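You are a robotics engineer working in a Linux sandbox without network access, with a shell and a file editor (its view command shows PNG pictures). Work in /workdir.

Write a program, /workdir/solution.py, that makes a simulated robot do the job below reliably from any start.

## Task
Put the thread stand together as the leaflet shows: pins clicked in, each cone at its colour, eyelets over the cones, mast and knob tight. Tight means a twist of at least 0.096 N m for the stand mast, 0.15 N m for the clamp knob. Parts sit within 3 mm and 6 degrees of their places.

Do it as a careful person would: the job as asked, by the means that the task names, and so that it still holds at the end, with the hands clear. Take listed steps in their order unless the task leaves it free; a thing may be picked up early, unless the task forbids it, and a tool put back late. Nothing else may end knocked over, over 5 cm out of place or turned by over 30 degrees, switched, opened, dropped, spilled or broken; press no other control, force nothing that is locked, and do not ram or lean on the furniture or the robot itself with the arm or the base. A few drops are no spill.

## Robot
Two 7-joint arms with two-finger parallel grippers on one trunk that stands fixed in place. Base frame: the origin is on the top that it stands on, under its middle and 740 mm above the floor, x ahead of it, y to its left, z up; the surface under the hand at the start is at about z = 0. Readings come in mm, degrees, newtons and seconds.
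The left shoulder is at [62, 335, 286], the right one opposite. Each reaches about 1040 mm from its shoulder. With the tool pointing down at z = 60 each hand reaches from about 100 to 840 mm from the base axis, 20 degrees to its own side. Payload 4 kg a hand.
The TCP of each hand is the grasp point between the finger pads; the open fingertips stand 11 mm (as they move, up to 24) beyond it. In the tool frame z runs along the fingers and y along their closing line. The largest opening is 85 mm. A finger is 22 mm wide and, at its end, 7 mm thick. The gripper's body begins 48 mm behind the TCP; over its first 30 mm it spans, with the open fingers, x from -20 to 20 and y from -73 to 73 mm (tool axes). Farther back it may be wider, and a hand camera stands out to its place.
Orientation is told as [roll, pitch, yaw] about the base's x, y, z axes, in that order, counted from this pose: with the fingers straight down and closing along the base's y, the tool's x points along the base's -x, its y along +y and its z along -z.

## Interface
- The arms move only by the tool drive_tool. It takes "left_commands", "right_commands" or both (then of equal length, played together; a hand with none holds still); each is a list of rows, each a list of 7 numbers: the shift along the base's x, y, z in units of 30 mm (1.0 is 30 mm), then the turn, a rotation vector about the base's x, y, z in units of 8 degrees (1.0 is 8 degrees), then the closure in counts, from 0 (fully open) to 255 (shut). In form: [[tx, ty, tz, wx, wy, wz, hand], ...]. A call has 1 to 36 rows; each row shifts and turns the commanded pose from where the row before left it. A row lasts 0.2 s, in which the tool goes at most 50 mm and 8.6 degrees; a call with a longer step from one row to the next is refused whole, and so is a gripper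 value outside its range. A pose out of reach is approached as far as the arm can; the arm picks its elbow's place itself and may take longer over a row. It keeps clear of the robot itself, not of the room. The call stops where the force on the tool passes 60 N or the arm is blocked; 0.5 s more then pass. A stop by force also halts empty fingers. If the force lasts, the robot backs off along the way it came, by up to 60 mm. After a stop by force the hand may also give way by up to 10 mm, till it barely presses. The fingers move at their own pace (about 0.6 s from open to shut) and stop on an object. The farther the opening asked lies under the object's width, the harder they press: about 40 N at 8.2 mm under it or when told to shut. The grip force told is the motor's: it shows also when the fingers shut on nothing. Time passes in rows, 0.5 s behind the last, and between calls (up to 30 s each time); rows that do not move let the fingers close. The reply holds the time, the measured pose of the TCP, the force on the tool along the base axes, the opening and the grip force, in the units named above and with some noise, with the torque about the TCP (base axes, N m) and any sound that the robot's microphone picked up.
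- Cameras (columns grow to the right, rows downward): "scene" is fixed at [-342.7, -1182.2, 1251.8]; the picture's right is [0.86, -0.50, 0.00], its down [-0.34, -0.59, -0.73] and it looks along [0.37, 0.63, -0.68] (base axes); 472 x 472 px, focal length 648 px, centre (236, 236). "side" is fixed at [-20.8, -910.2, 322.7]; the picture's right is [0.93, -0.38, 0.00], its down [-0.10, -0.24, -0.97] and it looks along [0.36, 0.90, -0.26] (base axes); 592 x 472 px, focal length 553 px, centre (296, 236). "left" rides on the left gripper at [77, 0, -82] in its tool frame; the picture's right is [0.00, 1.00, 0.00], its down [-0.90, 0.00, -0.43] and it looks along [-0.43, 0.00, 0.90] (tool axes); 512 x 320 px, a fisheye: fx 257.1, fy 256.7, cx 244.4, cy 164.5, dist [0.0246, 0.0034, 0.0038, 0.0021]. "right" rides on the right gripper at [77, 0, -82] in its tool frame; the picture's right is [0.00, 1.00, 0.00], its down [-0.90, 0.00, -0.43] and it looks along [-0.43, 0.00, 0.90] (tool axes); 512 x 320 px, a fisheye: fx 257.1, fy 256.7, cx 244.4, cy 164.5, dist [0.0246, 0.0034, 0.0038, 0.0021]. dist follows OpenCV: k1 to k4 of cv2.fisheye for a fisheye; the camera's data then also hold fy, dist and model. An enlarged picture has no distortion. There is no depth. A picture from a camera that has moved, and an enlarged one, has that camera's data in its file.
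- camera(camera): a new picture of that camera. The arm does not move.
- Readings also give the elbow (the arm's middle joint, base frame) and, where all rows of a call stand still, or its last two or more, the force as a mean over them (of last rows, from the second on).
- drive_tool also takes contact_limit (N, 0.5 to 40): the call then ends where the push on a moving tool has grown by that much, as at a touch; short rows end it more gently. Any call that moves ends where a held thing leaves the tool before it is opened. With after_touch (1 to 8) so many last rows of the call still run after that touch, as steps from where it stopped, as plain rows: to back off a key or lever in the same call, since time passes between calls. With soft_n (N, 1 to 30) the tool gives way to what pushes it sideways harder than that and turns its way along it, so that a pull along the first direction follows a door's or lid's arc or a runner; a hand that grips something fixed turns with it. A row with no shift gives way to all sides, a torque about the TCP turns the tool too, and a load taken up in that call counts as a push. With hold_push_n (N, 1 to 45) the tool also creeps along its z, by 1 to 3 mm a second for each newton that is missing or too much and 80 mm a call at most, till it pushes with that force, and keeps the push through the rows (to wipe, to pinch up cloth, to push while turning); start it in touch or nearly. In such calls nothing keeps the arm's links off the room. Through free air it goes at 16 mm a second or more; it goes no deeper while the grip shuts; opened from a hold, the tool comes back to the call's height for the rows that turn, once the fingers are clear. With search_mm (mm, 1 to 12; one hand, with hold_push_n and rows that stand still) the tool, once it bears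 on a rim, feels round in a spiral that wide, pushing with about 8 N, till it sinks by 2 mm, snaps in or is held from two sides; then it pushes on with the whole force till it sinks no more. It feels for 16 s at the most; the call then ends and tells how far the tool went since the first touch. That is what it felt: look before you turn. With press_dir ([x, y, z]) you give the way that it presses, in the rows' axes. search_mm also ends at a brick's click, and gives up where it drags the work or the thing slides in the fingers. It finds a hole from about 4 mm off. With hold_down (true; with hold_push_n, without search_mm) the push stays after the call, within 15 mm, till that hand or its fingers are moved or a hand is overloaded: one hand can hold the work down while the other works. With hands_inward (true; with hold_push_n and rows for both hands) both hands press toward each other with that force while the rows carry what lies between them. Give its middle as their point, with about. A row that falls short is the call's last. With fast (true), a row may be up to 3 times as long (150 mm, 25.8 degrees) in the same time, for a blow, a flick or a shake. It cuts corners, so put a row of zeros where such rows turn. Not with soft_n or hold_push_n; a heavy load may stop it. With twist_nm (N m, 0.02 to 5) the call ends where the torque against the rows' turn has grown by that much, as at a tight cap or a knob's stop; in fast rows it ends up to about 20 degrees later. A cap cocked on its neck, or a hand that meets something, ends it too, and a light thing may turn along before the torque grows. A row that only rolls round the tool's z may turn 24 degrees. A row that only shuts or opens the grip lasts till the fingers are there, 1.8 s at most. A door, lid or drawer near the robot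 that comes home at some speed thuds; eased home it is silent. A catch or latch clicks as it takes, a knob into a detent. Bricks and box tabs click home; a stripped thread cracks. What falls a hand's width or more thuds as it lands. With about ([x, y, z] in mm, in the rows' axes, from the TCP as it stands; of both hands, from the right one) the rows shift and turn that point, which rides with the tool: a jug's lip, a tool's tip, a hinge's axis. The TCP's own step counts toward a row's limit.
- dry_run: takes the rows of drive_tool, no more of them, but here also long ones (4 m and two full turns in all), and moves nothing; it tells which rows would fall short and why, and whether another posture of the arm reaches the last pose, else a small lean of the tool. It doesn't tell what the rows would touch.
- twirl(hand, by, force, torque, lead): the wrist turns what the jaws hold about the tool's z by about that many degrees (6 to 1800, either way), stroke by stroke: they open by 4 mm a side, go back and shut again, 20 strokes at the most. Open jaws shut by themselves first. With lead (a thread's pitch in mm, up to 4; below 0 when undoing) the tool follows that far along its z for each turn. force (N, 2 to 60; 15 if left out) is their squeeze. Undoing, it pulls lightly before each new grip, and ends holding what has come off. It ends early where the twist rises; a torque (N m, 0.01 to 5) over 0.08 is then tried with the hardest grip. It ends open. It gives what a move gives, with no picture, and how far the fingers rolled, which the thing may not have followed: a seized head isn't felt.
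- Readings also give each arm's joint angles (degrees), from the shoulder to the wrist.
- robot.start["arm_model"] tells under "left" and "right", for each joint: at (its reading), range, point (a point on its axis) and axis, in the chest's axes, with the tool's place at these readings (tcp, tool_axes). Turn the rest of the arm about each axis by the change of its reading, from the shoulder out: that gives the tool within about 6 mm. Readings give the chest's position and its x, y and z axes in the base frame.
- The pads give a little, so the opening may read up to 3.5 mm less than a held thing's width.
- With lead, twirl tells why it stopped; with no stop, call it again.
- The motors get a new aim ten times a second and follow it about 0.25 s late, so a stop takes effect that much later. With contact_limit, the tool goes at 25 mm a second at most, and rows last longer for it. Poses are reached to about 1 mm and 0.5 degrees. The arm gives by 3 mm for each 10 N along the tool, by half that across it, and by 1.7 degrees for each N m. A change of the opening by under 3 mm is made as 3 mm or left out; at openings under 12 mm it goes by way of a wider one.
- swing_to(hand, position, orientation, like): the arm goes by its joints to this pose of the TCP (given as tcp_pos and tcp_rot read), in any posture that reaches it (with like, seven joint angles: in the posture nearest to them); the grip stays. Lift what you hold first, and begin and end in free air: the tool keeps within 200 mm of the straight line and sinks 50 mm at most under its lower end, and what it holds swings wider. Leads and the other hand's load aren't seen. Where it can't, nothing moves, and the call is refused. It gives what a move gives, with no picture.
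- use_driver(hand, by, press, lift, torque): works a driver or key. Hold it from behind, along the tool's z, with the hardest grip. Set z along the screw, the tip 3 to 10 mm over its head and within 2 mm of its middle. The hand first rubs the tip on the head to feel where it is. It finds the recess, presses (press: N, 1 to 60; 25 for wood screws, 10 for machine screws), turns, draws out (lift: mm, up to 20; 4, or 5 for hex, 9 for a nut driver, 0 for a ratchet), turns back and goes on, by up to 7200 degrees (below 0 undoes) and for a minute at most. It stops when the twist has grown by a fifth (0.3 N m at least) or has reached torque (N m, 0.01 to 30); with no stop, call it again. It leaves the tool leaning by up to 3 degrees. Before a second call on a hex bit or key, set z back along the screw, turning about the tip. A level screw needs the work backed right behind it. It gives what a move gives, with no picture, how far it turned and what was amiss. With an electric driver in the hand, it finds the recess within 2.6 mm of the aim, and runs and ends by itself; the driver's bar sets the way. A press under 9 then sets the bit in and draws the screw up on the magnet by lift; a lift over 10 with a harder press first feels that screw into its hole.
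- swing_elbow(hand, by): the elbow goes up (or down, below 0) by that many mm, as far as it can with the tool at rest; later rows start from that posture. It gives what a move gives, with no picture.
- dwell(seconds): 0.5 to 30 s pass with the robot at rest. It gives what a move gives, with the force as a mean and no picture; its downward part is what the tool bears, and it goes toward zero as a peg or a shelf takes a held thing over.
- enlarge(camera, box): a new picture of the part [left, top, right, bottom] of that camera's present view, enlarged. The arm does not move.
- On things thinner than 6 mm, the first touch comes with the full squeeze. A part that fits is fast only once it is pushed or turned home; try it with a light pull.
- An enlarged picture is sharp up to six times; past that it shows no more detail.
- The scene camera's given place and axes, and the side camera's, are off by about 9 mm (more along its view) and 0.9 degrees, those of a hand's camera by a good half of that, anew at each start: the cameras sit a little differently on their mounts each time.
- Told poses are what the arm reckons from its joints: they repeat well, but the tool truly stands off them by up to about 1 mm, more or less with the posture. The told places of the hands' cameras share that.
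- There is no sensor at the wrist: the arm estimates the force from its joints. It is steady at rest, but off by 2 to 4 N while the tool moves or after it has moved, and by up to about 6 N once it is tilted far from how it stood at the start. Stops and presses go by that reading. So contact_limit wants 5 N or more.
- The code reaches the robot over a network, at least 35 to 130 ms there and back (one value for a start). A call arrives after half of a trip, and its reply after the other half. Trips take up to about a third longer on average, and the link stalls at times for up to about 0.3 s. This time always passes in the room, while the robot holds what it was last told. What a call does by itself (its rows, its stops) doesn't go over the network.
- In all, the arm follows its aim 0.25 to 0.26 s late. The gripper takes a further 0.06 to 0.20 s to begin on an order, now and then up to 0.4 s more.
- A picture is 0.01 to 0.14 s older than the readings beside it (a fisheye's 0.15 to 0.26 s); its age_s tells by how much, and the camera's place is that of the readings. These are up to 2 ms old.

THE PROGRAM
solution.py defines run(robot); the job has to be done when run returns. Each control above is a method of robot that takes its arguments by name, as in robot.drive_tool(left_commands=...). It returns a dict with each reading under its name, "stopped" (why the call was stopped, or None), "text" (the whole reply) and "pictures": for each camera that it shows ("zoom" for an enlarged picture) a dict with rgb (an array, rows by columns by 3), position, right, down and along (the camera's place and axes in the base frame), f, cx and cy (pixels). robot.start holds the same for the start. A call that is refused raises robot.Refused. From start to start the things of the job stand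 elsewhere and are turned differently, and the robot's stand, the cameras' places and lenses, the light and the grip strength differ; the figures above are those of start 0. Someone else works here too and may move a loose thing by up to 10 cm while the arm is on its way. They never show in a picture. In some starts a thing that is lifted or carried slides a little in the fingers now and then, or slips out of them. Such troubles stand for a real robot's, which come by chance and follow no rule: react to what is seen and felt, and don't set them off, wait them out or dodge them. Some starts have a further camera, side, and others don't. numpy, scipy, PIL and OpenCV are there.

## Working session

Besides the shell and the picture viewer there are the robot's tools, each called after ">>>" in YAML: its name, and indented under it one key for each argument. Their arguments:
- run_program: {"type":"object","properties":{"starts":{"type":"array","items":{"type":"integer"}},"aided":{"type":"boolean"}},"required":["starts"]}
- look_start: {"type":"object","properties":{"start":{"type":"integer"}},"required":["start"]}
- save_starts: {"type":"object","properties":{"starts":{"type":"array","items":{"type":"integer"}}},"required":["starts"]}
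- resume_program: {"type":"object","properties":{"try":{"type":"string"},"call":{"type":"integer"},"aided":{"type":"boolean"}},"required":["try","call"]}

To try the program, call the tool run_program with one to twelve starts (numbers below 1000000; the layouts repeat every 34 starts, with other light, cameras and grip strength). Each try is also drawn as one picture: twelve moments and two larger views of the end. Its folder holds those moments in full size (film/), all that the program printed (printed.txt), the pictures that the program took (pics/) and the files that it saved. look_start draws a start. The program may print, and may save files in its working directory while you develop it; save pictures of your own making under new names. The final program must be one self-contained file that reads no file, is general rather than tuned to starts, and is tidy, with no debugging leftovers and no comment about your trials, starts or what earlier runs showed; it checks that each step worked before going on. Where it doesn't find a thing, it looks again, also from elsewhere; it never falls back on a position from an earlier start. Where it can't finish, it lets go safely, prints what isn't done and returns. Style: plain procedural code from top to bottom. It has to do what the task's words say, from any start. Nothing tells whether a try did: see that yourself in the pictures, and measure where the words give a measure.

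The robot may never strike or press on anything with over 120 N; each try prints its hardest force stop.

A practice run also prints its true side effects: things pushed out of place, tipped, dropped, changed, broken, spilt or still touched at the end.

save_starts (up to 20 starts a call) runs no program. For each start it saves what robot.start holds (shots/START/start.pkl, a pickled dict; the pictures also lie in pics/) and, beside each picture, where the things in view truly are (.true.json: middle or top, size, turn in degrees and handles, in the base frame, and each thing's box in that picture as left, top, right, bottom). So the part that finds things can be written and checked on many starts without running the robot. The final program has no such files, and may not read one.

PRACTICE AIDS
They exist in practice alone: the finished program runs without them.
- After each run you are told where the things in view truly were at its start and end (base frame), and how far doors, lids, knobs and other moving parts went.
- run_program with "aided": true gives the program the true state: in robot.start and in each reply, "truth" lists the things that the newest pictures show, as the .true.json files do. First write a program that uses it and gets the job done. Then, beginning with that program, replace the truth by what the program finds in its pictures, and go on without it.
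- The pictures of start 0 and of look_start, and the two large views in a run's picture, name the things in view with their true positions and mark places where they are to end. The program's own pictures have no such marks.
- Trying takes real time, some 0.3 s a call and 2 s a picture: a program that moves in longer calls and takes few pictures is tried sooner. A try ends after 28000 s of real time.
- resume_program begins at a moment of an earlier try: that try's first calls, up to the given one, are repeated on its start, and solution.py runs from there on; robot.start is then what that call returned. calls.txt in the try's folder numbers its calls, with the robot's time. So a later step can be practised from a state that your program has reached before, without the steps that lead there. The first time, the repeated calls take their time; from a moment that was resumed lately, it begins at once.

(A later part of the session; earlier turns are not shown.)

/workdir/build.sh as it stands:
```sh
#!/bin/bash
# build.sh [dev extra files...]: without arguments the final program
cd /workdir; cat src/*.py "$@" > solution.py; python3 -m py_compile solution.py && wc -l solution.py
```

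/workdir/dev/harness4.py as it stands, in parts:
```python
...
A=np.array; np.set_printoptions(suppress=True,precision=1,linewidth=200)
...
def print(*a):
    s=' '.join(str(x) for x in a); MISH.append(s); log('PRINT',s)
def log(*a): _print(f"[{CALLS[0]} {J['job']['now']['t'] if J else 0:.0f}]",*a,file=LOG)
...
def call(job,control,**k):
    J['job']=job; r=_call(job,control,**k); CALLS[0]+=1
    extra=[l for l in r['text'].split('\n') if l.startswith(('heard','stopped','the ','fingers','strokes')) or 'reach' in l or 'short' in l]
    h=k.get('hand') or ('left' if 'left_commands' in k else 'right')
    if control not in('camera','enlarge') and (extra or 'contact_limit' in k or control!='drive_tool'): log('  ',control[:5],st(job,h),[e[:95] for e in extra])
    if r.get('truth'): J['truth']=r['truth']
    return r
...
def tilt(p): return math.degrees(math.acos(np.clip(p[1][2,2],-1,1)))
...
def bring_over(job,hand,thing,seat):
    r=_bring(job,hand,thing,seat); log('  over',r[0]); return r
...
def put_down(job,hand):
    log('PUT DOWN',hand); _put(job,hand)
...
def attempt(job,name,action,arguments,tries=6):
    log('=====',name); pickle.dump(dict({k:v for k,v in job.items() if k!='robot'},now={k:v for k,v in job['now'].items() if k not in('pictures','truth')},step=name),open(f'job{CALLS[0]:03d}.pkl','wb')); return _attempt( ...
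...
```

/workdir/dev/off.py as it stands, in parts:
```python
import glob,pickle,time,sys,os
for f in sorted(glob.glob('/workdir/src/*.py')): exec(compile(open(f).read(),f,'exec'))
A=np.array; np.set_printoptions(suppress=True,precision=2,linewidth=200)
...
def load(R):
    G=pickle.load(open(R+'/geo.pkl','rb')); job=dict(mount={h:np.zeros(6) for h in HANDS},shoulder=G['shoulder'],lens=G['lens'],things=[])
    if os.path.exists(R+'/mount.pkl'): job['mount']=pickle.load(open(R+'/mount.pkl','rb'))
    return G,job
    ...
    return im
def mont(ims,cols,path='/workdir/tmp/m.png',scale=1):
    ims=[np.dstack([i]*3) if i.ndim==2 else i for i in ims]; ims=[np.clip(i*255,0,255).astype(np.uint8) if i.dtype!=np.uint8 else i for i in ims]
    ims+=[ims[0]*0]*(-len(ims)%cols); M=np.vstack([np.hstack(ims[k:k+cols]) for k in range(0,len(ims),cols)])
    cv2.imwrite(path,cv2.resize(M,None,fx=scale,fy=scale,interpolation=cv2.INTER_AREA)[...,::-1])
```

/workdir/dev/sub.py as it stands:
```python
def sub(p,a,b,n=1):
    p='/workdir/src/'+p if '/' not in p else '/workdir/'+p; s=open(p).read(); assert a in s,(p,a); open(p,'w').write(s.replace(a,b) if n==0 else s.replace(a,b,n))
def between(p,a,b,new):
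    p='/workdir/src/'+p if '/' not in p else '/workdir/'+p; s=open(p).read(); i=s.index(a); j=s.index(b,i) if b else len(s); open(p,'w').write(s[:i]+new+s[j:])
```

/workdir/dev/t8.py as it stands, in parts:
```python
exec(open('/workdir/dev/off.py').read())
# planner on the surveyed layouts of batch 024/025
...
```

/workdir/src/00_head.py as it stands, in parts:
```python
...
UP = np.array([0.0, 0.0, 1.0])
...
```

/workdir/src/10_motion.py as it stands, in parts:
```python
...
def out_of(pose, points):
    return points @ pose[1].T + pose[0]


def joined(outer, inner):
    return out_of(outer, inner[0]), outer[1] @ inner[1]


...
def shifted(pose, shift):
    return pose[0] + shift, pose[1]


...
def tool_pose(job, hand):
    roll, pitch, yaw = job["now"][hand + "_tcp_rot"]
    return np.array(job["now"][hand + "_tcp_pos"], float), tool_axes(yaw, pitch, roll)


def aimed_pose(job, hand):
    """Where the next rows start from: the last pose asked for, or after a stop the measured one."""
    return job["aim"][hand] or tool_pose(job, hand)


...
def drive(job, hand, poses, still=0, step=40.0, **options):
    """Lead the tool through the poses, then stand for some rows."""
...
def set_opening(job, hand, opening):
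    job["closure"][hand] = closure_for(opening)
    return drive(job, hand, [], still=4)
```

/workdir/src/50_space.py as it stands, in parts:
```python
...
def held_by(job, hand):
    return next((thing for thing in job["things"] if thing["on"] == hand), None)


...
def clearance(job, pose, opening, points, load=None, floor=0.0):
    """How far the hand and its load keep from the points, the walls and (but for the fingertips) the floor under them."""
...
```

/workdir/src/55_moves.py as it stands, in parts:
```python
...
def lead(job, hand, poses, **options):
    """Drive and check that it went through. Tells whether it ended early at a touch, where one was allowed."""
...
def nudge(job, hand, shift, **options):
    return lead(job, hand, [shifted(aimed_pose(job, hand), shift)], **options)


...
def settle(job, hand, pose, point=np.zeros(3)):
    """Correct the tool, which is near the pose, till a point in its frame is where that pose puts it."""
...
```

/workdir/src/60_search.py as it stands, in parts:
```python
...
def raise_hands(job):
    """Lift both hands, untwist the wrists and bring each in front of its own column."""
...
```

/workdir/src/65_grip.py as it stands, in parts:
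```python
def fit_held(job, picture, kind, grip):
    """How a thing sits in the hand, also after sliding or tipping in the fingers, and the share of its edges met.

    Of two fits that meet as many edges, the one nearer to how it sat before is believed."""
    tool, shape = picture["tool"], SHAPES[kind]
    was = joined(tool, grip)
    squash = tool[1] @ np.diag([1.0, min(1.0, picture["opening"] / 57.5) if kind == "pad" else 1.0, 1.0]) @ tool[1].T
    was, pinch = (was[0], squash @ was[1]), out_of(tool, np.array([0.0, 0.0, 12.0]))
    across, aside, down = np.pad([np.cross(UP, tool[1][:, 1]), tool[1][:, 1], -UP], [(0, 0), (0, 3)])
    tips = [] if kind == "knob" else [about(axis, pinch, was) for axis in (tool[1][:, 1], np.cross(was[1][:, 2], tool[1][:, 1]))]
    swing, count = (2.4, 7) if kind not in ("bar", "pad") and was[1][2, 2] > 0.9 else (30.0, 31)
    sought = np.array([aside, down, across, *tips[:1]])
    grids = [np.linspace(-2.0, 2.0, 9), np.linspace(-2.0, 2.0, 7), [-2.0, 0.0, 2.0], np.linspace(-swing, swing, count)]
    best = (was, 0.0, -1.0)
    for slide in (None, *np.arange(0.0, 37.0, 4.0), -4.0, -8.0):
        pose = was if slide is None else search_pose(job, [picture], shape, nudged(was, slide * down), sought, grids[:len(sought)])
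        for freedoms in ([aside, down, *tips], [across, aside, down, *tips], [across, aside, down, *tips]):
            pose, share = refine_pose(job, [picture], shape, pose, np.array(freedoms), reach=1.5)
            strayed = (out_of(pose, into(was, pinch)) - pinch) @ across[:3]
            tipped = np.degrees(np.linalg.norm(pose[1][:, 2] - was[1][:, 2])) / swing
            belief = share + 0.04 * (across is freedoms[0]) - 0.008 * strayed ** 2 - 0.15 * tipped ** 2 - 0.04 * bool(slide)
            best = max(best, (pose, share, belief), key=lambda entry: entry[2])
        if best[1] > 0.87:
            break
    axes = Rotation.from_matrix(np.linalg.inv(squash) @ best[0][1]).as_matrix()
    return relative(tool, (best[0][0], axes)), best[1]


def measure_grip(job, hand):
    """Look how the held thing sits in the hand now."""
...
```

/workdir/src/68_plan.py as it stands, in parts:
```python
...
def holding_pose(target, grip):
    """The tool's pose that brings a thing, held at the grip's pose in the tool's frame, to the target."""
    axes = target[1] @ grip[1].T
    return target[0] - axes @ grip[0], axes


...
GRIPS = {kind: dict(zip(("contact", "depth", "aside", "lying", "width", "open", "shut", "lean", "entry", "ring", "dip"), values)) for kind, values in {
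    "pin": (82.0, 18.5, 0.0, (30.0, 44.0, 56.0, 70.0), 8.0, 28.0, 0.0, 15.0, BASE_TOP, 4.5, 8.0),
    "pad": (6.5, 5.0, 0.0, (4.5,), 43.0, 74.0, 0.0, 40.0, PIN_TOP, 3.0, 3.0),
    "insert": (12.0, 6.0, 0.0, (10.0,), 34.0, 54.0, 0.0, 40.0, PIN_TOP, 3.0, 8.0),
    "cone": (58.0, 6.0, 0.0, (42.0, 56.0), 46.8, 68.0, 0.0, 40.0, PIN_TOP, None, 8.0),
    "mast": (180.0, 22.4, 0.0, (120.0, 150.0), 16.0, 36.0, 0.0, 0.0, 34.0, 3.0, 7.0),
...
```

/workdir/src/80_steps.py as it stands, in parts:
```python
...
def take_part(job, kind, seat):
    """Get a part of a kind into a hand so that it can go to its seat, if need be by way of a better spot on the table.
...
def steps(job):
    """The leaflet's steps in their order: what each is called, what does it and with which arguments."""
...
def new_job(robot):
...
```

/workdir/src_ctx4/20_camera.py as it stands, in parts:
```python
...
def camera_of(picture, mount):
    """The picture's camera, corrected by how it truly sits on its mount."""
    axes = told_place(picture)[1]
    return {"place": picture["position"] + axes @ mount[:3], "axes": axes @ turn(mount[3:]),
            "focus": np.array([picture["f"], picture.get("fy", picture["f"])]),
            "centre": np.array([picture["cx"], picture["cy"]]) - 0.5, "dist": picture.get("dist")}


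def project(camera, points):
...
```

>>> run_program:
  starts: [1,6,8,10,30,21,22,23]
  aided: true

```text
start 1: the program ran to its end; ended at 2027 s after 1235 calls; force stops 0; side effects: none; picture: runs/027_start1/film.png
truly, at the start (base frame, mm): stand base middle [288.0, 71.0, 17.0], turned -90.0 degrees; felt pad middle [74.0, -197.0, 5.0], turned 18.0 degrees; cone insert middle [305.0, 367.0, 22.0], turned -55.0 degrees; thread cone middle [469.0, 471.0, 54.0], turned -38.0 degrees; felt pad middle [180.0, -327.0, 5.0], turned -16.0 degrees; cone insert middle [150.0, 93.0, 22.0], turned -27.0 degrees; thread cone middle [266.0, 293.0, 54.0], turned 8.0 degrees; felt pad middle [218.0, -211.0, 5.0], turned 3.0 degrees; cone insert middle [150.0, 1.0, 22.0], turned -178.0 degrees; thread cone middle [168.0, 283.0, 54.0], turned 26.0 degrees; felt pad middle [112.0, -79.0, 5.0], turned -171.0 degrees; cone insert middle [150.0, 374.0, 22.0], turned -102.0 degrees; thread cone middle [430.0, 311.0, 54.0], turned -108.0 degrees; guide bar middle [416.0, 30.0, 5.0], turned 84.0 degrees; spool pin middle [445.0, -160.0, 56.0], turned 0.0 degrees; spool pin middle [445.0, -205.0, 56.0], turned 0.0 degrees
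truly, at the end (base frame, mm): 
the pad at the red mark: the pad is not to be seen at its seat; the pad at the red mark: the pad is not to be found; the pad at the red mark: the pad is not to be found; the pad at the green mark: the pad is not to be found; the pad at the green mark: the pad is not to be found; the pad at the green mark: the pad is not to be found; the pad at the yellow mark: the pad is not to be found; the pad at the yellow mark: the pad is not to be found; the pad at the yellow mark: the pad is not to be foun real 1698

start 6: the program ran to its end; ended at 1834 s after 1090 calls; force stops 0; side effects: none; picture: runs/027_start6/film.png
truly, at the start (base frame, mm): stand base middle [285.0, 30.0, 17.0], turned -90.0 degrees; felt pad middle [353.0, -416.0, 5.0], turned -29.0 degrees; cone insert middle [202.0, 246.0, 22.0], turned -160.0 degrees; thread cone middle [449.0, 381.0, 54.0], turned 179.0 degrees; felt pad middle [282.0, -303.0, 5.0], turned 39.0 degrees; cone insert middle [315.0, 254.0, 22.0], turned 97.0 degrees; thread cone middle [396.0, 277.0, 54.0], turned -5.0 degrees; felt pad middle [76.0, -229.0, 5.0], turned -73.0 degrees; cone insert middle [138.0, 43.0, 22.0], turned 39.0 degrees; thread cone middle [207.0, 504.0, 54.0], turned -169.0 degrees; felt pad middle [231.0, -207.0, 5.0], turned -113.0 degrees; cone insert middle [489.0, 264.0, 22.0], turned -163.0 degrees; thread cone middle [272.0, 374.0, 54.0], turned 41.0 degrees; guide bar middle [430.0, 33.0, 5.0], turned -80.0 degrees; spool pin middle [445.0, -160.0, 56.0], turned 0.0 degrees; spool pin middle [445.0, -205.0, 56.0], turned 0.0 degrees
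truly, at the end (base frame, mm): stand base middle [285.0, 30.0, 17.0], turned -90.0 degrees; felt pad middle [271.0, 150.0, 25.0], turned 73.0 degrees; cone insert middle [202.0, 246.0, 22.0], turned -160.0 degrees; thread cone middle [449.0, 381.0, 54.0], turned 179.0 degrees; felt pad middle [282.0, -303.0, 5.0], turned 39.0 degrees; cone insert middle [315.0, 254.0, 22.0], turned 97.0 degrees; thread cone middle [396.0, 277.0, 54.0], turned -5.0 degrees; felt pad middle [76.0, -229.0, 5.0], turned -73.0 degrees; cone insert middle [138.0, 43.0, 22.0], turned 39.0 degrees; thread cone middle [207.0, 504.0, 54.0], turned -169.0 degrees; felt pad middle [311.0, 98.0, 25.0], turned -21.0 degrees; cone insert middle [489.0, 264.0, 22.0], turned -163.0 degrees; thread cone middle [272.0, 374.0, 54.0], turned 41.0 degrees; guide bar middle [430.0, 33.0, 5.0], turned -80.0 degrees; spool pin middle [271.0, 150.0, 55.0], turned -30.0 degrees; spool pin middle [271.0, 70.0, 55.0], turned -31.0 degrees
the pad at the green mark: the pad is not to be seen at its seat; the pad at the green mark: the pad is not to be found; the pad at the green mark: the pad is not to be found; the pad at the yellow mark: the pad is not to be found; the pad at the yellow mark: the pad is not to be found; the pad at the yellow mark: the pad is not to be found; the pad at the blue mark: the pad is not to be found; the pad at the blue mark: the pad is not to be found; the pad at the blue mark: the pad is not to be f real 1552

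start 8: the program ran to its end; ended at 1553 s after 935 calls; force stops 0; side effects: none; picture: runs/027_start8/film.png
truly, at the start (base frame, mm): stand base middle [335.0, -20.0, 17.0], turned -90.0 degrees; felt pad middle [549.0, -305.0, 5.0], turned 81.0 degrees; cone insert middle [341.0, 472.0, 22.0], turned -48.0 degrees; thread cone middle [452.0, 392.0, 54.0], turned 85.0 degrees; felt pad middle [187.0, -46.0, 5.0], turned -68.0 degrees; cone insert middle [235.0, 379.0, 22.0], turned 176.0 degrees; thread cone middle [470.0, 212.0, 54.0], turned 50.0 degrees; felt pad middle [427.0, -355.0, 5.0], turned 138.0 degrees; cone insert middle [172.0, 292.0, 22.0], turned -95.0 degrees; thread cone middle [333.0, 357.0, 54.0], turned 10.0 degrees; felt pad middle [255.0, -246.0, 5.0], turned -129.0 degrees; cone insert middle [229.0, 208.0, 22.0], turned 134.0 degrees; thread cone middle [569.0, 279.0, 54.0], turned -34.0 degrees; guide bar middle [459.0, -1.0, 5.0], turned -88.0 degrees; spool pin middle [495.0, -210.0, 56.0], turned 0.0 degrees; spool pin middle [495.0, -255.0, 56.0], turned 0.0 degrees
truly, at the end (base frame, mm): stand base middle [335.0, -20.0, 17.0], turned -90.0 degrees; felt pad middle [291.0, -22.0, 25.0], turned -27.0 degrees; cone insert middle [341.0, 472.0, 22.0], turned -48.0 degrees; thread cone middle [452.0, 392.0, 54.0], turned 85.0 degrees; felt pad middle [321.0, 100.0, 25.0], turned -63.0 degrees; cone insert middle [235.0, 379.0, 22.0], turned 176.0 degrees; thread cone middle [470.0, 212.0, 54.0], turned 50.0 degrees; felt pad middle [269.0, 31.0, 20.0], turned -37.0 degrees; cone insert middle [172.0, 292.0, 22.0], turned -95.0 degrees; thread cone middle [333.0, 357.0, 54.0], turned 10.0 degrees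; felt pad middle [365.0, 7.0, 32.0], turned -118.0 degrees; cone insert middle [229.0, 208.0, 22.0], turned 134.0 degrees; thread cone middle [569.0, 279.0, 54.0], turned -34.0 degrees; guide bar middle [459.0, -1.0, 5.0], turned -88.0 degrees; spool pin middle [321.0, 100.0, 55.0], turned -30.0 degrees; spool pin middle [321.0, 20.0, 55.0], turned -30.0 degrees
the pad at the green mark: the pad is not where it was; the pad at the green mark: the pad is not to be seen at its seat; the pad at the green mark: the pad is not to be seen at its seat; the pad at the yellow mark: the pad is not to be seen at its seat; the pad at the yellow mark: the pad is not to be found; the pad at the yellow mark: the pad is not to be found; the pad at the blue mark: the pad is not to be found; the pad at the blue mark: the pad is not to be found; the pad at the blue mark: real 1300

start 10: the program ran to its end; ended at 2018 s after 1116 calls; force stops 0; side effects: none; picture: runs/027_start10/film.png
truly, at the start (base frame, mm): stand base middle [331.0, -148.0, 17.0], turned -84.0 degrees; felt pad middle [149.0, -441.0, 5.0], turned -158.0 degrees; cone insert middle [169.0, 23.0, 22.0], turned -70.0 degrees; thread cone middle [553.0, 324.0, 54.0], turned 42.0 degrees; felt pad middle [183.0, -338.0, 5.0], turned -57.0 degrees; cone insert middle [279.0, 151.0, 22.0], turned 101.0 degrees; thread cone middle [468.0, 105.0, 54.0], turned 0.0 degrees; felt pad middle [602.0, -423.0, 5.0], turned 27.0 degrees; cone insert middle [171.0, -119.0, 22.0], turned -50.0 degrees; thread cone middle [326.0, 345.0, 54.0], turned 132.0 degrees; felt pad middle [304.0, -462.0, 5.0], turned -151.0 degrees; cone insert middle [250.0, 290.0, 22.0], turned -89.0 degrees; thread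 cone middle [432.0, 203.0, 54.0], turned -110.0 degrees; guide bar middle [467.0, -74.0, 5.0], turned -92.0 degrees; spool pin middle [495.0, -310.0, 56.0], turned 0.0 degrees; spool pin middle [495.0, -355.0, 56.0], turned 0.0 degrees
truly, at the end (base frame, mm): stand base middle [331.0, -148.0, 17.0], turned -84.0 degrees; felt pad middle [345.0, -133.0, 32.0], turned -168.0 degrees; cone insert middle [169.0, 23.0, 22.0], turned -70.0 degrees; thread cone middle [553.0, 324.0, 54.0], turned 42.0 degrees; felt pad middle [252.0, -19.0, 21.0], turned -153.0 degrees; cone insert middle [279.0, 151.0, 22.0], turned 101.0 degrees; thread cone middle [468.0, 105.0, 54.0], turned 0.0 degrees; felt pad middle [388.0, -78.0, 21.0], turned 81.0 degrees; cone insert middle [171.0, -119.0, 22.0], turned -50.0 degrees; thread cone middle [326.0, 345.0, 54.0], turned 132.0 degrees; felt pad middle [295.0, -63.0, 25.0], turned 128.0 degrees; cone insert middle [250.0, 290.0, 22.0], turned -89.0 degrees; thread cone middle [432.0, 203.0, 54.0], turned -110.0 degrees; guide bar middle [467.0, -74.0, 5.0], turned -92.0 degrees; spool pin middle [313.0, -110.0, 55.0], turned 36.0 degrees; spool pin middle [304.0, -31.0, 55.0], turned 141.0 degrees
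the pad at the red mark: the pad is not to be seen at its seat; the pad at the red mark: the pad is not to be seen at its seat; the pad at the red mark: the pad is not where it was; the pad at the green mark: the pad is not to be seen at its seat; the pad at the green mark: the pad is not to be seen at its seat; the pad at the green mark: the pad is not to be seen at its seat; the pad at the yellow mark: the pad is not where it was; the pad at the yellow mark: the pad is not to be found; the pad real 1572

start 30: the program ran to its end; ended at 2083 s after 1141 calls; force stops 0; side effects: none; picture: runs/027_start30/film.png
truly, at the start (base frame, mm): stand base middle [347.0, -127.0, 17.0], turned -91.0 degrees; felt pad middle [220.0, -240.0, 5.0], turned -124.0 degrees; cone insert middle [532.0, 122.0, 22.0], turned 65.0 degrees; thread cone middle [346.0, 351.0, 54.0], turned -70.0 degrees; felt pad middle [323.0, -464.0, 5.0], turned -17.0 degrees; cone insert middle [142.0, 233.0, 22.0], turned 160.0 degrees; thread cone middle [416.0, 110.0, 54.0], turned -79.0 degrees; felt pad middle [373.0, -374.0, 5.0], turned -81.0 degrees; cone insert middle [438.0, 322.0, 22.0], turned -88.0 degrees; thread cone middle [241.0, 180.0, 54.0], turned 28.0 degrees; felt pad middle [300.0, -621.0, 5.0], turned -109.0 degrees; cone insert middle [243.0, -13.0, 22.0], turned 4.0 degrees; thread cone middle [380.0, 192.0, 54.0], turned -104.0 degrees; guide bar middle [464.0, -100.0, 5.0], turned -90.0 degrees; spool pin middle [495.0, -310.0, 56.0], turned 0.0 degrees; spool pin middle [495.0, -355.0, 56.0], turned 0.0 degrees
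truly, at the end (base frame, mm): stand base middle [347.0, -128.0, 17.0], turned -91.0 degrees; felt pad middle [341.0, 45.0, 20.0], turned 141.0 degrees; cone insert middle [532.0, 122.0, 22.0], turned 65.0 degrees; thread cone middle [346.0, 351.0, 54.0], turned -70.0 degrees; felt pad middle [361.0, -112.0, 25.0], turned -20.0 degrees; cone insert middle [142.0, 233.0, 22.0], turned 160.0 degrees; thread cone middle [416.0, 110.0, 54.0], turned -79.0 degrees; felt pad middle [334.0, -86.0, 104.0], turned 162.0 degrees; cone insert middle [438.0, 322.0, 22.0], turned -88.0 degrees; thread cone middle [241.0, 180.0, 54.0], turned 28.0 degrees; felt pad middle [352.0, -140.0, 33.0], turned 71.0 degrees; cone insert middle [243.0, -13.0, 22.0], turned 4.0 degrees; thread cone middle [380.0, 192.0, 54.0], turned -104.0 degrees; guide bar middle [464.0, -100.0, 5.0], turned -90.0 degrees; spool pin middle [334.0, -87.0, 55.0], turned 44.0 degrees; spool pin middle [335.0, -7.0, 55.0], turned 134.0 degrees
the pad at the red mark: the pad is not to be seen at its seat; the pad at the red mark: the pad is not to be seen at its seat; the pad at the red mark: the pad is not where it was; the pad at the green mark: the pad is not to be seen at its seat; the pad at the green mark: the pad is not to be seen at its seat; the pad at the green mark: the pad is not to be seen at its seat; the pad at the yellow mark: the pad is not where it was; the pad at the yellow mark: the pad is not to be found; the pad real 1799

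start 21: the program ran to its end; ended at 942 s after 592 calls; force stops 0; side effects: none; picture: runs/027_start21/film.png
truly, at the start (base frame, mm): stand base middle [334.0, -60.0, 17.0], turned -89.0 degrees; felt pad middle [314.0, -390.0, 5.0], turned -82.0 degrees; cone insert middle [118.0, -16.0, 22.0], turned 35.0 degrees; thread cone middle [598.0, 334.0, 54.0], turned -131.0 degrees; felt pad middle [98.0, -217.0, 5.0], turned 16.0 degrees; cone insert middle [620.0, 250.0, 22.0], turned -102.0 degrees; thread cone middle [459.0, 144.0, 54.0], turned 21.0 degrees; felt pad middle [220.0, -247.0, 5.0], turned 16.0 degrees; cone insert middle [488.0, 214.0, 22.0], turned 90.0 degrees; thread cone middle [308.0, 249.0, 54.0], turned 38.0 degrees; felt pad middle [203.0, -469.0, 5.0], turned 93.0 degrees; cone insert middle [171.0, -93.0, 22.0], turned -31.0 degrees; thread cone middle [323.0, 154.0, 54.0], turned 9.0 degrees; guide bar middle [469.0, -83.0, 5.0], turned -86.0 degrees; spool pin middle [495.0, -260.0, 56.0], turned 0.0 degrees; spool pin middle [495.0, -305.0, 56.0], turned 0.0 degrees
truly, at the end (base frame, mm): stand base middle [334.0, -60.0, 17.0], turned -89.0 degrees; felt pad middle [270.0, -85.0, 21.0], turned -25.0 degrees; cone insert middle [118.0, -16.0, 22.0], turned 35.0 degrees; thread cone middle [598.0, 334.0, 54.0], turned -131.0 degrees; felt pad middle [239.0, 36.0, 5.0], turned 74.0 degrees; cone insert middle [620.0, 250.0, 22.0], turned -102.0 degrees; thread cone middle [459.0, 144.0, 54.0], turned 21.0 degrees; felt pad middle [271.0, 114.0, 19.0], turned 1.0 degrees; cone insert middle [488.0, 214.0, 22.0], turned 90.0 degrees; thread cone middle [308.0, 249.0, 54.0], turned 38.0 degrees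; felt pad middle [320.0, -21.0, 25.0], turned -165.0 degrees; cone insert middle [171.0, -93.0, 22.0], turned -31.0 degrees; thread cone middle [323.0, 154.0, 54.0], turned 9.0 degrees; guide bar middle [469.0, -83.0, 5.0], turned -86.0 degrees; spool pin middle [318.0, 59.0, 55.0], turned -29.0 degrees; spool pin middle [320.0, -21.0, 56.0], turned -43.0 degrees
the pad at the red mark: the pad is not to be seen at its seat; the pad at the red mark: the pad is not to be seen at its seat; the pad at the red mark: the pad is not to be seen at its seat; the pad at the green mark: the pad is not to be seen at its seat; the pad at the green mark: the pad is not where it was; the pad at the yellow mark: the pad is not to be seen at its seat; the pad at the yellow mark: the pad is not to be seen at its seat; the pad at the yellow mark: no hand can take the pad real 825

start 22: the program ran to its end; ended at 1615 s after 973 calls; force stops 0; side effects: none; picture: runs/027_start22/film.png
truly, at the start (base frame, mm): stand base middle [289.0, -37.0, 17.0], turned -92.0 degrees; felt pad middle [561.0, -452.0, 5.0], turned 43.0 degrees; cone insert middle [503.0, 460.0, 22.0], turned 71.0 degrees; thread cone middle [598.0, 453.0, 54.0], turned -28.0 degrees; felt pad middle [197.0, -301.0, 5.0], turned 57.0 degrees; cone insert middle [241.0, 216.0, 22.0], turned -64.0 degrees; thread cone middle [361.0, 258.0, 54.0], turned -67.0 degrees; felt pad middle [413.0, -258.0, 5.0], turned -19.0 degrees; cone insert middle [554.0, 246.0, 22.0], turned 166.0 degrees; thread cone middle [209.0, 317.0, 54.0], turned 85.0 degrees; felt pad middle [310.0, -459.0, 5.0], turned 128.0 degrees; cone insert middle [473.0, 393.0, 22.0], turned 130.0 degrees; thread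 cone middle [443.0, 269.0, 54.0], turned -1.0 degrees; guide bar middle [472.0, 41.0, 5.0], turned -75.0 degrees; spool pin middle [495.0, -210.0, 56.0], turned 0.0 degrees; spool pin middle [495.0, -255.0, 56.0], turned 0.0 degrees
truly, at the end (base frame, mm): stand base middle [289.0, -37.0, 17.0], turned -92.0 degrees; felt pad middle [225.0, 128.0, 18.0], turned 12.0 degrees; cone insert middle [503.0, 460.0, 22.0], turned 71.0 degrees; thread cone middle [598.0, 453.0, 54.0], turned -28.0 degrees; felt pad middle [312.0, -58.0, 32.0], turned -165.0 degrees; cone insert middle [241.0, 216.0, 22.0], turned -64.0 degrees; thread cone middle [361.0, 258.0, 54.0], turned -67.0 degrees; felt pad middle [280.0, 83.0, 25.0], turned 25.0 degrees; cone insert middle [554.0, 246.0, 22.0], turned 166.0 degrees; thread cone middle [209.0, 317.0, 54.0], turned 85.0 degrees; felt pad middle [277.0, 3.0, 25.0], turned -158.0 degrees; cone insert middle [473.0, 393.0, 22.0], turned 130.0 degrees; thread cone middle [443.0, 269.0, 54.0], turned -1.0 degrees; guide bar middle [472.0, 41.0, 5.0], turned -75.0 degrees; spool pin middle [280.0, 83.0, 55.0], turned -33.0 degrees; spool pin middle [277.0, 3.0, 55.0], turned -33.0 degrees
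the pad at the red mark: the pad is not to be seen at its seat; the pad at the green mark: the pad is not to be seen at its seat; the pad at the yellow mark: the pad is not to be seen at its seat; the pad at the yellow mark: the pad is not to be found; the pad at the yellow mark: the pad is not to be found; the pad at the blue mark: the pad is not to be found; the pad at the blue mark: the pad is not to be found; the pad at the blue mark: the pad is not to be found real 1343

start 23: the program ran to its end; ended at 1940 s after 1101 calls; force stops 0; side effects: none; picture: runs/027_start23/film.png
truly, at the start (base frame, mm): stand base middle [345.0, -7.0, 17.0], turned -91.0 degrees; felt pad middle [188.0, 5.0, 5.0], turned -91.0 degrees; cone insert middle [283.0, 214.0, 22.0], turned -142.0 degrees; thread cone middle [407.0, 536.0, 54.0], turned -4.0 degrees; felt pad middle [411.0, -449.0, 5.0], turned -81.0 degrees; cone insert middle [528.0, 337.0, 22.0], turned 51.0 degrees; thread cone middle [430.0, 256.0, 54.0], turned -50.0 degrees; felt pad middle [267.0, -431.0, 5.0], turned 111.0 degrees; cone insert middle [228.0, 368.0, 22.0], turned 89.0 degrees; thread cone middle [260.0, 293.0, 54.0], turned -19.0 degrees; felt pad middle [568.0, -351.0, 5.0], turned 58.0 degrees; cone insert middle [189.0, 131.0, 22.0], turned 150.0 degrees; thread cone middle [336.0, 392.0, 54.0], turned -7.0 degrees; guide bar middle [474.0, 66.0, 5.0], turned -91.0 degrees; spool pin middle [495.0, -160.0, 56.0], turned 0.0 degrees; spool pin middle [495.0, -205.0, 56.0], turned 0.0 degrees
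truly, at the end (base frame, mm): stand base middle [345.0, -7.0, 17.0], turned -91.0 degrees; felt pad middle [366.0, 64.0, 25.0], turned -50.0 degrees; cone insert middle [283.0, 214.0, 22.0], turned -142.0 degrees; thread cone middle [407.0, 536.0, 54.0], turned -4.0 degrees; felt pad middle [333.0, 114.0, 25.0], turned 1.0 degrees; cone insert middle [528.0, 337.0, 22.0], turned 51.0 degrees; thread cone middle [430.0, 256.0, 54.0], turned -50.0 degrees; felt pad middle [267.0, -431.0, 5.0], turned 111.0 degrees; cone insert middle [228.0, 368.0, 22.0], turned 89.0 degrees; thread cone middle [260.0, 293.0, 54.0], turned -19.0 degrees; felt pad middle [568.0, -351.0, 5.0], turned 58.0 degrees; cone insert middle [189.0, 131.0, 22.0], turned 150.0 degrees; thread cone middle [336.0, 392.0, 54.0], turned -7.0 degrees; guide bar middle [474.0, 66.0, 5.0], turned -91.0 degrees; spool pin middle [333.0, 113.0, 55.0], turned -31.0 degrees; spool pin middle [332.0, 33.0, 55.0], turned -31.0 degrees
the pad at the green mark: the pad is not to be seen at its seat; the pad at the green mark: the pad is not to be found; the pad at the green mark: the pad is not to be found; the pad at the yellow mark: the pad is not to be found; the pad at the yellow mark: the pad is not to be found; the pad at the yellow mark: the pad is not to be found; the pad at the blue mark: the pad is not to be found; the pad at the blue mark: the pad is not to be found; the pad at the blue mark: the pad is not to be f real 1570
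```

```bash
cd /workdir; for s in 1 6 8 10 30 21 22 23; do echo "--- $s"; grep -E "held pad|OFFSET|at touch|free pad|picked.*op 4|PRINT.*seat" runs/027_start$s/log.txt | sed -E 's/ +/ /g; s/\[ /[/g; s/^\[([0-9]+) [0-9]+\]/\1/; s/picked.*(op [^ ]+).*/\1/' | awk '/free pad/{if(!w)next; w=0} /at touch/{w=1} {print}' | cut -c1-125 | head -14; done
```

```text
--- 1
259 held pad [-0.7 -0.1 25.4] d [-0.7 -0.1 1.4] tilt 0.0 share 0.86 true off [-0.9 1.6 1.5] tilt 0
259 op 42.8/18.2
263 held pad [-0.7 -0.1 25.5] d [-0.1 -0. 0. ] tilt 0.9 share 0.92 true off [-2.3 1.3 0.3] tilt 0
266 OFFSET 0.0 180
268 at touch: pad - pin in tool [0.2 0.1 -0.1]
269 held pad [-0.8 -0.1 25.6] d [-0.1 -0. 0.2] tilt 0.2 share 0.95 true off [-1.5 1.2 -0.3] tilt 0
273 free pad [276.3 188.5 20.5] -90.7 tilt 0.0 d [-1. -2.3 0. ] share 0.08
273 PRINT the pad at the red mark: the pad is not to be seen at its seat
--- 6
252 held pad [-0.1 -0.2 25.1] d [-0.2 -0.2 1.4] tilt 1.0 share 0.93 true off [0.5 0.9 -0. ] tilt 0
252 op 41.2/26.8
257 held pad [-0. -0.1 25. ] d [0.1 0.1 -0.1] tilt 0.6 share 0.96 true off [-0.1 0.5 0.2] tilt 1
260 OFFSET 0.0 180
265 at touch: pad - pin in tool [0.9 0.4 0.4]
266 held pad [0. -0.2 24.9] d [0. -0.1 -0.1] tilt 0.8 share 0.94 true off [-0.6 -0.1 0.4] tilt 0
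270 free pad [270.9 150.3 20.4] -89.9 tilt 0.0 d [-0.1 -0.1 0. ] share 0.94
291 held pad [-1.7 0.5 26.8] d [-1.6 0.5 3.4] tilt 1.7 share 0.85 true off [-0. 1.3 -1.3] tilt 0
291 op 41.2/28.6
295 held pad [-1.7 0.6 26.7] d [0. 0.1 -0.1] tilt 0.0 share 0.91 true off [-0.2 0.6 -0.1] tilt 2
298 OFFSET 0.8 180
304 at touch: pad - pin in tool [-1.8 -0.3 0.7]
305 held pad [-1.8 0.5 26.7] d [-0.1 -0.1 -0. ] tilt 0.0 share 0.86 true off [0.1 0.6 -0.8] tilt 2
309 free pad [271. 71. 20.3] -90.2 tilt 0.0 d [-1. 1.2 0. ] share 0.09
--- 8
251 held pad [-0. -0.4 25.8] d [0.4 -0.4 2.4] tilt 0.0 share 0.99 true off [1.4 0.3 -0.3] tilt 0
251 op 40.4/40.0
255 held pad [-0.1 -0.5 25.8] d [-0. -0. 0.1] tilt 0.0 share 0.97 true off [1.5 0.4 0. ] tilt 0
258 OFFSET 0.0 0
264 at touch: pad - pin in tool [0.3 -0.2 1.1]
265 held pad [-0. -0.4 25.7] d [0.1 0.1 -0.1] tilt 0.9 share 0.97 true off [1. 1.1 -0.4] tilt 0
269 free pad [320.3 100. 20.3] -89.9 tilt 0.0 d [0.2 0.6 0. ] share 0.87
310 held pad [-0.4 -1. 27.5] d [-0.6 -1. 3.8] tilt 4.9 share 0.80 true off [2.7 0.5 -1.6] tilt 1
310 op 40.8/40.8
314 held pad [-1.1 -0.6 28.5] d [-0.8 0.5 1. ] tilt 2.3 share 0.88 true off [2.8 0.6 -2.5] tilt 5
317 OFFSET 0.8 90
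323 at touch: pad - pin in tool [-0.2 0.8 2.3]
324 held pad [-0.4 -0.8 27.6] d [0.8 -0.3 -0.9] tilt 1.8 share 0.81 true off [2.2 1.3 -1.7] tilt 3
328 free pad [319.3 25.8 28.8] -90.9 tilt 23.7 d [-0.9 6.4 9. ] share 0.27
--- 10
241 held pad [1.5 1. 24.7] d [1.3 1. 1.5] tilt 0.8 share 0.89 true off [1.4 1.9 0.8] tilt 0
241 op 41.6/22.7
245 held pad [1.8 1. 24.2] d [0.3 0.1 -0.5] tilt 0.0 share 0.92 true off [1.7 1.5 1.4] tilt 0
248 OFFSET 0.0 270
254 at touch: pad - pin in tool [0.3 -0.7 -0.7]
255 held pad [2. 1. 24.1] d [0.2 -0. -0.1] tilt 1.3 share 0.89 true off [1.8 1.6 0.7] tilt 0
259 free pad [304.3 -34.9 30.9] -81.5 tilt 19.6 d [0.9 -6.9 10.4] share 0.32
259 PRINT the pad at the red mark: the pad is not to be seen at its seat
294 held pad [-0.2 -0.8 25.4] d [0. -0.8 1.1] tilt 0.0 share 0.88 true off [0.3 1. 0.1] tilt 0
294 op 41.6/23.2
298 held pad [0.1 -0.7 25.1] d [0.3 0. -0.4] tilt 0.0 share 0.90 true off [-0.7 1.2 0.2] tilt 0
301 OFFSET 0.8 180
307 at touch: pad - pin in tool [-0.6 -0.1 -0.6]
308 held pad [0.1 -0.8 25.1] d [-0. -0. 0.] tilt 0.0 share 0.91 true off [-0.1 0.5 0. ] tilt 0
--- 30
238 held pad [3.6 0.1 24.8] d [3.3 0.1 1.1] tilt 1.0 share 0.90 true off [0.8 -0.6 0.9] tilt 0
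242 held pad [3.6 0.1 24.9] d [0. -0. 0.] tilt 1.0 share 0.86 true off [-0.2 -0.8 0.4] tilt 0
245 OFFSET 0.0 270
251 at touch: pad - pin in tool [0.7 -0.4 -0.6]
252 held pad [3.5 0.1 25. ] d [-0.1 0. 0.1] tilt 0.7 share 0.88 true off [0.5 -0.3 0.1] tilt 0
256 free pad [334.2 -9.6 26.9] -92.5 tilt 21.5 d [0.5 -2.3 6.8] share 0.25
256 PRINT the pad at the red mark: the pad is not to be seen at its seat
334 held pad [0.3 -0.7 25.5] d [-0.3 -0.7 2.2] tilt 1.1 share 0.90 true off [0.3 -0.4 0. ] tilt 0
338 held pad [0.4 -0.8 25.5] d [0. -0.1 -0. ] tilt 0.8 share 0.92 true off [-0.3 0. 0.6] tilt 0
341 OFFSET 0.8 0
343 at touch: pad - pin in tool [1.6 0. 0.7]
344 held pad [0.2 -0.8 25.6] d [-0.1 -0. 0.1] tilt 0.5 share 0.97 true off [0.9 0.2 0.5] tilt 0
348 free pad [332.1 -5.8 20.7] -89.1 tilt 29.4 d [-2.8 1.9 0.4] share 0.29
348 PRINT the pad at the red mark: the pad is not to be seen at its seat
--- 21
237 held pad [0.1 0.1 26.6] d [-0. 0.1 2.6] tilt 1.2 share 0.84 true off [0.5 -1.3 -0.3] tilt 1
237 op 41.2/28.1
241 held pad [1.2 0.3 25.5] d [1. 0.2 -1.1] tilt 0.8 share 0.91 true off [0.8 -0.9 1.2] tilt 1
244 OFFSET 0.0 0
248 at touch: pad - pin in tool [0.6 -0.4 0. ]
249 held pad [1.1 0.3 25.4] d [-0.1 -0. -0.1] tilt 0.0 share 0.89 true off [1. -0.8 0.5] tilt 0
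253 free pad [317.2 54.5 25.7] -87.0 tilt 22.8 d [0.3 -5.2 5.4] share 0.31
253 PRINT the pad at the red mark: the pad is not to be seen at its seat
286 held pad [2. 0.2 26.8] d [1.8 0.2 3.1] tilt 0.0 share 0.91 true off [2. 0.9 -0.6] tilt 0
286 op 41.6/28.2
290 held pad [2.1 0.3 26.6] d [0.1 0.1 -0.2] tilt 0.0 share 0.87 true off [2.5 -0.9 0. ] tilt 1
293 OFFSET 0.8 90
295 at touch: pad - pin in tool [0.2 0.5 0.7]
296 held pad [2.3 0.3 26.4] d [0.2 0. -0.2] tilt 0.3 share 0.88 true off [1.6 -1. -0.3] tilt 1
--- 22
295 held pad [-1. 0.4 26.7] d [-0.5 0.4 2.4] tilt 0.0 share 0.93 true off [0.7 -0.5 -0.8] tilt 0
295 op 42.4/25.3
299 held pad [-1. 0.4 26.7] d [0. -0. -0.] tilt 0.5 share 1.00 true off [0.5 0.2 -0.7] tilt 0
302 OFFSET 0.0 0
308 at touch: pad - pin in tool [0. -0.8 0.6]
309 held pad [-0.9 0.4 26.5] d [0.1 0. -0.2] tilt 0.0 share 0.98 true off [-0.2 0. -1.1] tilt 0
313 free pad [278.3 80.6 20.1] -92.4 tilt 0.0 d [-1.8 -2.8 0. ] share 0.06
313 PRINT the pad at the red mark: the pad is not to be seen at its seat
357 held pad [0.2 0.4 25. ] d [0.1 0.4 1.5] tilt 0.8 share 0.94 true off [-0.1 -0.1 0.4] tilt 0
357 op 41.6/26.8
361 held pad [0.3 0.4 24.9] d [0.1 -0. -0.1] tilt 1.2 share 0.94 true off [-0.7 -0.3 0.4] tilt 0
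364 OFFSET 0.8 90
370 at touch: pad - pin in tool [0.1 0.7 0.8]
371 held pad [0.3 0.4 24.8] d [-0. -0. -0.] tilt 0.0 share 0.98 true off [-0.6 0.1 0.3] tilt 0
--- 23
240 held pad [0.3 -0.2 25.9] d [0.1 -0.2 2.3] tilt 0.7 share 0.99 true off [2.3 0.1 -0.3] tilt 0
240 op 40.0/42.9
244 held pad [0.2 -0.2 26. ] d [-0.1 0. 0.1] tilt 0.1 share 0.98 true off [2. 1.2 -1.1] tilt 0
247 OFFSET 0.0 270
253 at touch: pad - pin in tool [0.5 -0.5 0.4]
254 held pad [0.3 -0.2 25.8] d [0.2 -0. -0.2] tilt 0.9 share 0.98 true off [2. 1. -0.9] tilt 0
258 free pad [331.1 113.1 20.1] -91.1 tilt 0.0 d [-0.2 0.8 0. ] share 0.91
281 held pad [-0.1 0.3 26.1] d [-0.4 0.3 2.7] tilt 2.2 share 0.88 true off [2.2 0.5 -1.9] tilt 0
281 op 40.0/42.7
285 held pad [0.2 0.5 25.8] d [0.3 0.2 -0.3] tilt 0.0 share 0.89 true off [2.2 1. -1.3] tilt 3
288 OFFSET 0.8 180
291 at touch: pad - pin in tool [-0.7 -0.4 1.3]
292 held pad [0.2 0.5 25.7] d [-0. -0.1 -0. ] tilt 0.0 share 0.85 true off [2.4 1.1 -1.6] tilt 2
296 free pad [326.6 32. 13. ] -88.1 tilt 26.1 d [-4.6 -2. -7.2] share 0.12
```

```bash
cd /workdir
cat dev/off.py | head -40; cat > dev/p1.py <<'EOF'
import sys,glob,pickle; sys.path.insert(0,'/workdir/dev')
import numpy as np,cv2
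exec(''.join(open(f).read() for f in sorted(glob.glob('/workdir/src/*.py'))))
ims=[]
for f in sys.argv[1:]:
    d=pickle.load(open(f,'rb')); p=d['pic']; cam=camera_of(p,d['mount'][p['hand']]); g=d['grip']; tool=p['tool']
    top=out_of(g,np.array([0,0,9.])); S=7
    u,v=np.meshgrid(np.arange(-36,36,1/S),np.arange(-36,36,1/S)); pts=top+np.stack([v,u,0*u],-1)
    px=project(cam,out_of(tool,pts)).astype(np.float32); im=cv2.remap(p['rgb'],px,None,cv2.INTER_CUBIC)
    im=(255*(im/255.)**0.55).astype(np.uint8)
    for k in (-29,-26.5,-20,0,20,26.5,29):
        c=int((k+36)*S); im[c,::6]=(0,255,0); im[::6,c]=(0,255,0)
    cv2.putText(im,f"{p['opening']}",(5,20),0,.7,(255,255,0)); ims.append(im[...,::-1])
cv2.imwrite('/workdir/tmp/m.png',np.hstack(ims))
EOF
python3 dev/p1.py runs/026_start10/held213.pkl runs/027_start23/held244.pkl runs/027_start6/held257.pkl
```

```text
import glob,pickle,time,sys,os
for f in sorted(glob.glob('/workdir/src/*.py')): exec(compile(open(f).read(),f,'exec'))
A=np.array; np.set_printoptions(suppress=True,precision=2,linewidth=200)
def up(x,y,z=0,yaw=0): return (A([x,y,z],float),turn([0,0,yaw]))
RUNS=sorted(glob.glob('/workdir/runs/019_*'))
def load(R):
    G=pickle.load(open(R+'/geo.pkl','rb')); job=dict(mount={h:np.zeros(6) for h in HANDS},shoulder=G['shoulder'],lens=G['lens'],things=[])
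    if os.path.exists(R+'/mount.pkl'): job['mount']=pickle.load(open(R+'/mount.pkl','rb'))
    return G,job
def tbase(G):
    t=[t for t in G['truth'] if t['name']=='stand base'][0]; R=turn([0,0,t['yaw']]); return (A([*t['centre'][:2],0])-14*R[:,1],R)
def overlay(job,pic,shape,pose,im=None,col=(0,255,0)):
    cam=camera_of(pic,job['mount'][pic['hand']]); e=visible_edges(pic,cam,shape,pose,()); im=pic['rgb'].copy() if im is None else im
    for u,v in project(cam,out_of(pose,e[:,:3])): cv2.circle(im,(int(round(u*8)),int(round(v*8))),5,col,-1,cv2.LINE_AA,3)
    return im
def mont(ims,cols,path='/workdir/tmp/m.png',scale=1):
    ims=[np.dstack([i]*3) if i.ndim==2 else i for i in ims]; ims=[np.clip(i*255,0,255).astype(np.uint8) if i.dtype!=np.uint8 else i for i in ims]
    ims+=[ims[0]*0]*(-len(ims)%cols); M=np.vstack([np.hstack(ims[k:k+cols]) for k in range(0,len(ims),cols)])
    cv2.imwrite(path,cv2.resize(M,None,fx=scale,fy=scale,interpolation=cv2.INTER_AREA)[...,::-1])
```

View /workdir/tmp/m.png

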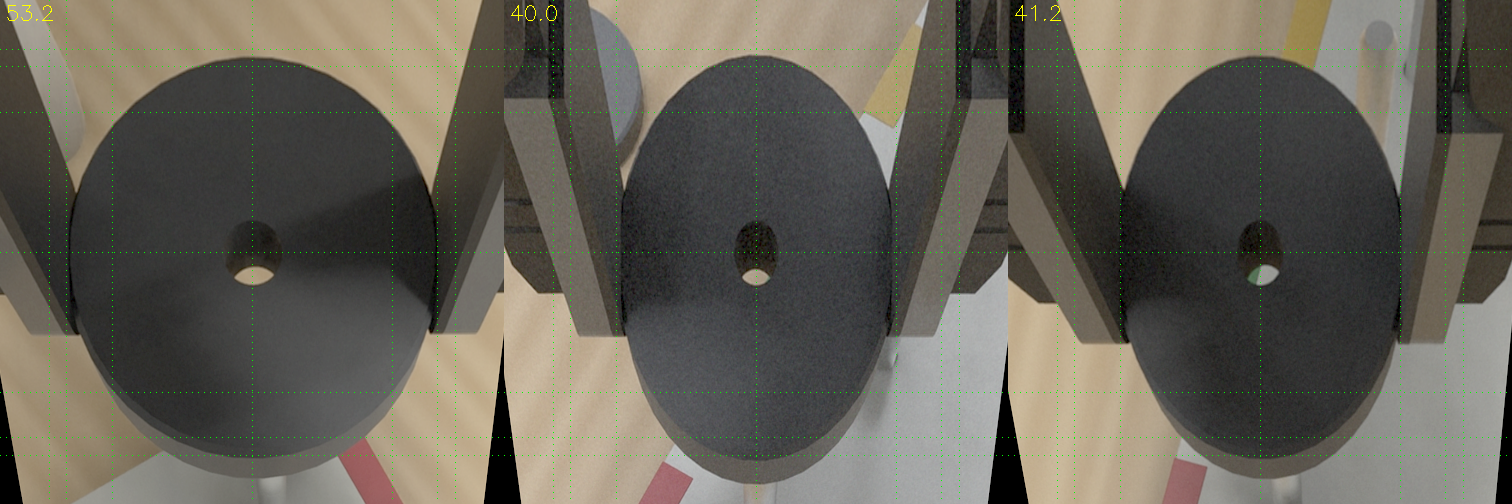

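```bash
cd /workdir
python3 - <<'EOF'
import sys; sys.path.insert(0,'dev')
from sub import *
sub('65_grip.py','min(1.0, picture["opening"] / 57.5)','min(1.0, (picture["opening"] - 1.4) / 57.8)')
EOF
cat > dev/x4.py <<'EOF'


ASK=[55.0]; FIRST=[True]
def rd(job,h,tag,r=None):
    r=r or job['now']; log('  G',tag,r[h+'_opening'],r[h+'_gripper_force'],(r['stopped'] or '')[-70:-40])
_close=close_on; _hold=check_hold
def check_hold(job,hand,reply):
    t=held_by(job,hand)
    if not (t and t['kind']=='pad'): _hold(job,hand,reply)
def close_on(job,hand,thing):
    if thing['kind']!='pad': return _close(job,hand,thing)
    def go(w,n=0):
        set_opening(job,hand,w); rd(job,hand,f'ask {w}')
        for k in range(n): call(job,'dwell',seconds=0.5); rd(job,hand,'   dwell')
    if FIRST[0]:
        FIRST[0]=False
        go(55.0,2); go(74.0); call(job,'dwell',seconds=3)
        go(60.0); go(56.5,1); go(53.0,1); go(49.5,1); go(0.0); go(55.0,5); go(74.0); call(job,'dwell',seconds=3)
    go(ASK[0]+4.5); go(ASK[0],1); return True
def dev_run(robot):
    job=new_job(robot); raise_hands(job); attempt(job,'look',survey,[0],1); w=steps(job); attempt(job,*w[1],3)
    seat=A([-40.,0,20]); GRIPS['pad']['width']=55.5
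    for ask in (54.5,56.0):
        ASK[0]=ask; pad=None
        for off in ((0,0),(0,.5),(0,-.5),(1,0),(-1,0),(0,1),(0,-1),(0,0)):
            try:
                if pad is None:
                    pad=take_part(job,'pad',seat); hand=pad['on']; entry=bring_over(job,hand,pad,seat); rd(job,hand,'over')
                g0=pad['pose']; T=tool_pose(job,hand)[1]
                start=holding_pose(shifted(entry,T@A([*off,0.])*[1,1,0]+1.5*UP),pad['pose']); lead(job,hand,[start],step=10.,still=2); settle(job,hand,start,pad['pose'][0])
                r=drive(job,hand,[shifted(aimed_pose(job,hand),-9*UP)],step=1.0,still=2); at=(out_of(tool_pose(job,hand),g0[0])-entry[0])@T
                measure_grip(job,hand); g1=pad['pose']; tl=tilt(joined(tool_pose(job,hand),g1))
                log('TRIAL',ask,off,'at',at,'slid',g1[0]-g0[0],f'tilt {tl:.1f}','op',r[hand+'_opening'],r[hand+'_gripper_force'],'F',r[hand+'_force'],(r['stopped'] or '')[:60])
                drive(job,hand,[shifted(start,6*UP)],step=1.5,still=3); measure_grip(job,hand); g2=pad['pose']; tl=tilt(joined(tool_pose(job,hand),g2))
                log('  BACK',g2[0]-g0[0],f'tilt {tl:.1f}',job['now'][hand+'_gripper_force'])
                if job['now'][hand+'_gripper_force']<0.25: log('LOST'); return
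                if np.linalg.norm(g2[0]-g0[0])>2.5 or tl>5: nudge(job,hand,40*UP); put_down(job,hand); pad=None
            except Mishap as m: print(m); return
        if pad is not None: nudge(job,hand,40*UP); put_down(job,hand)
EOF
./build.sh dev/harness4.py dev/x4.py
```

```text
1845 solution.py
```

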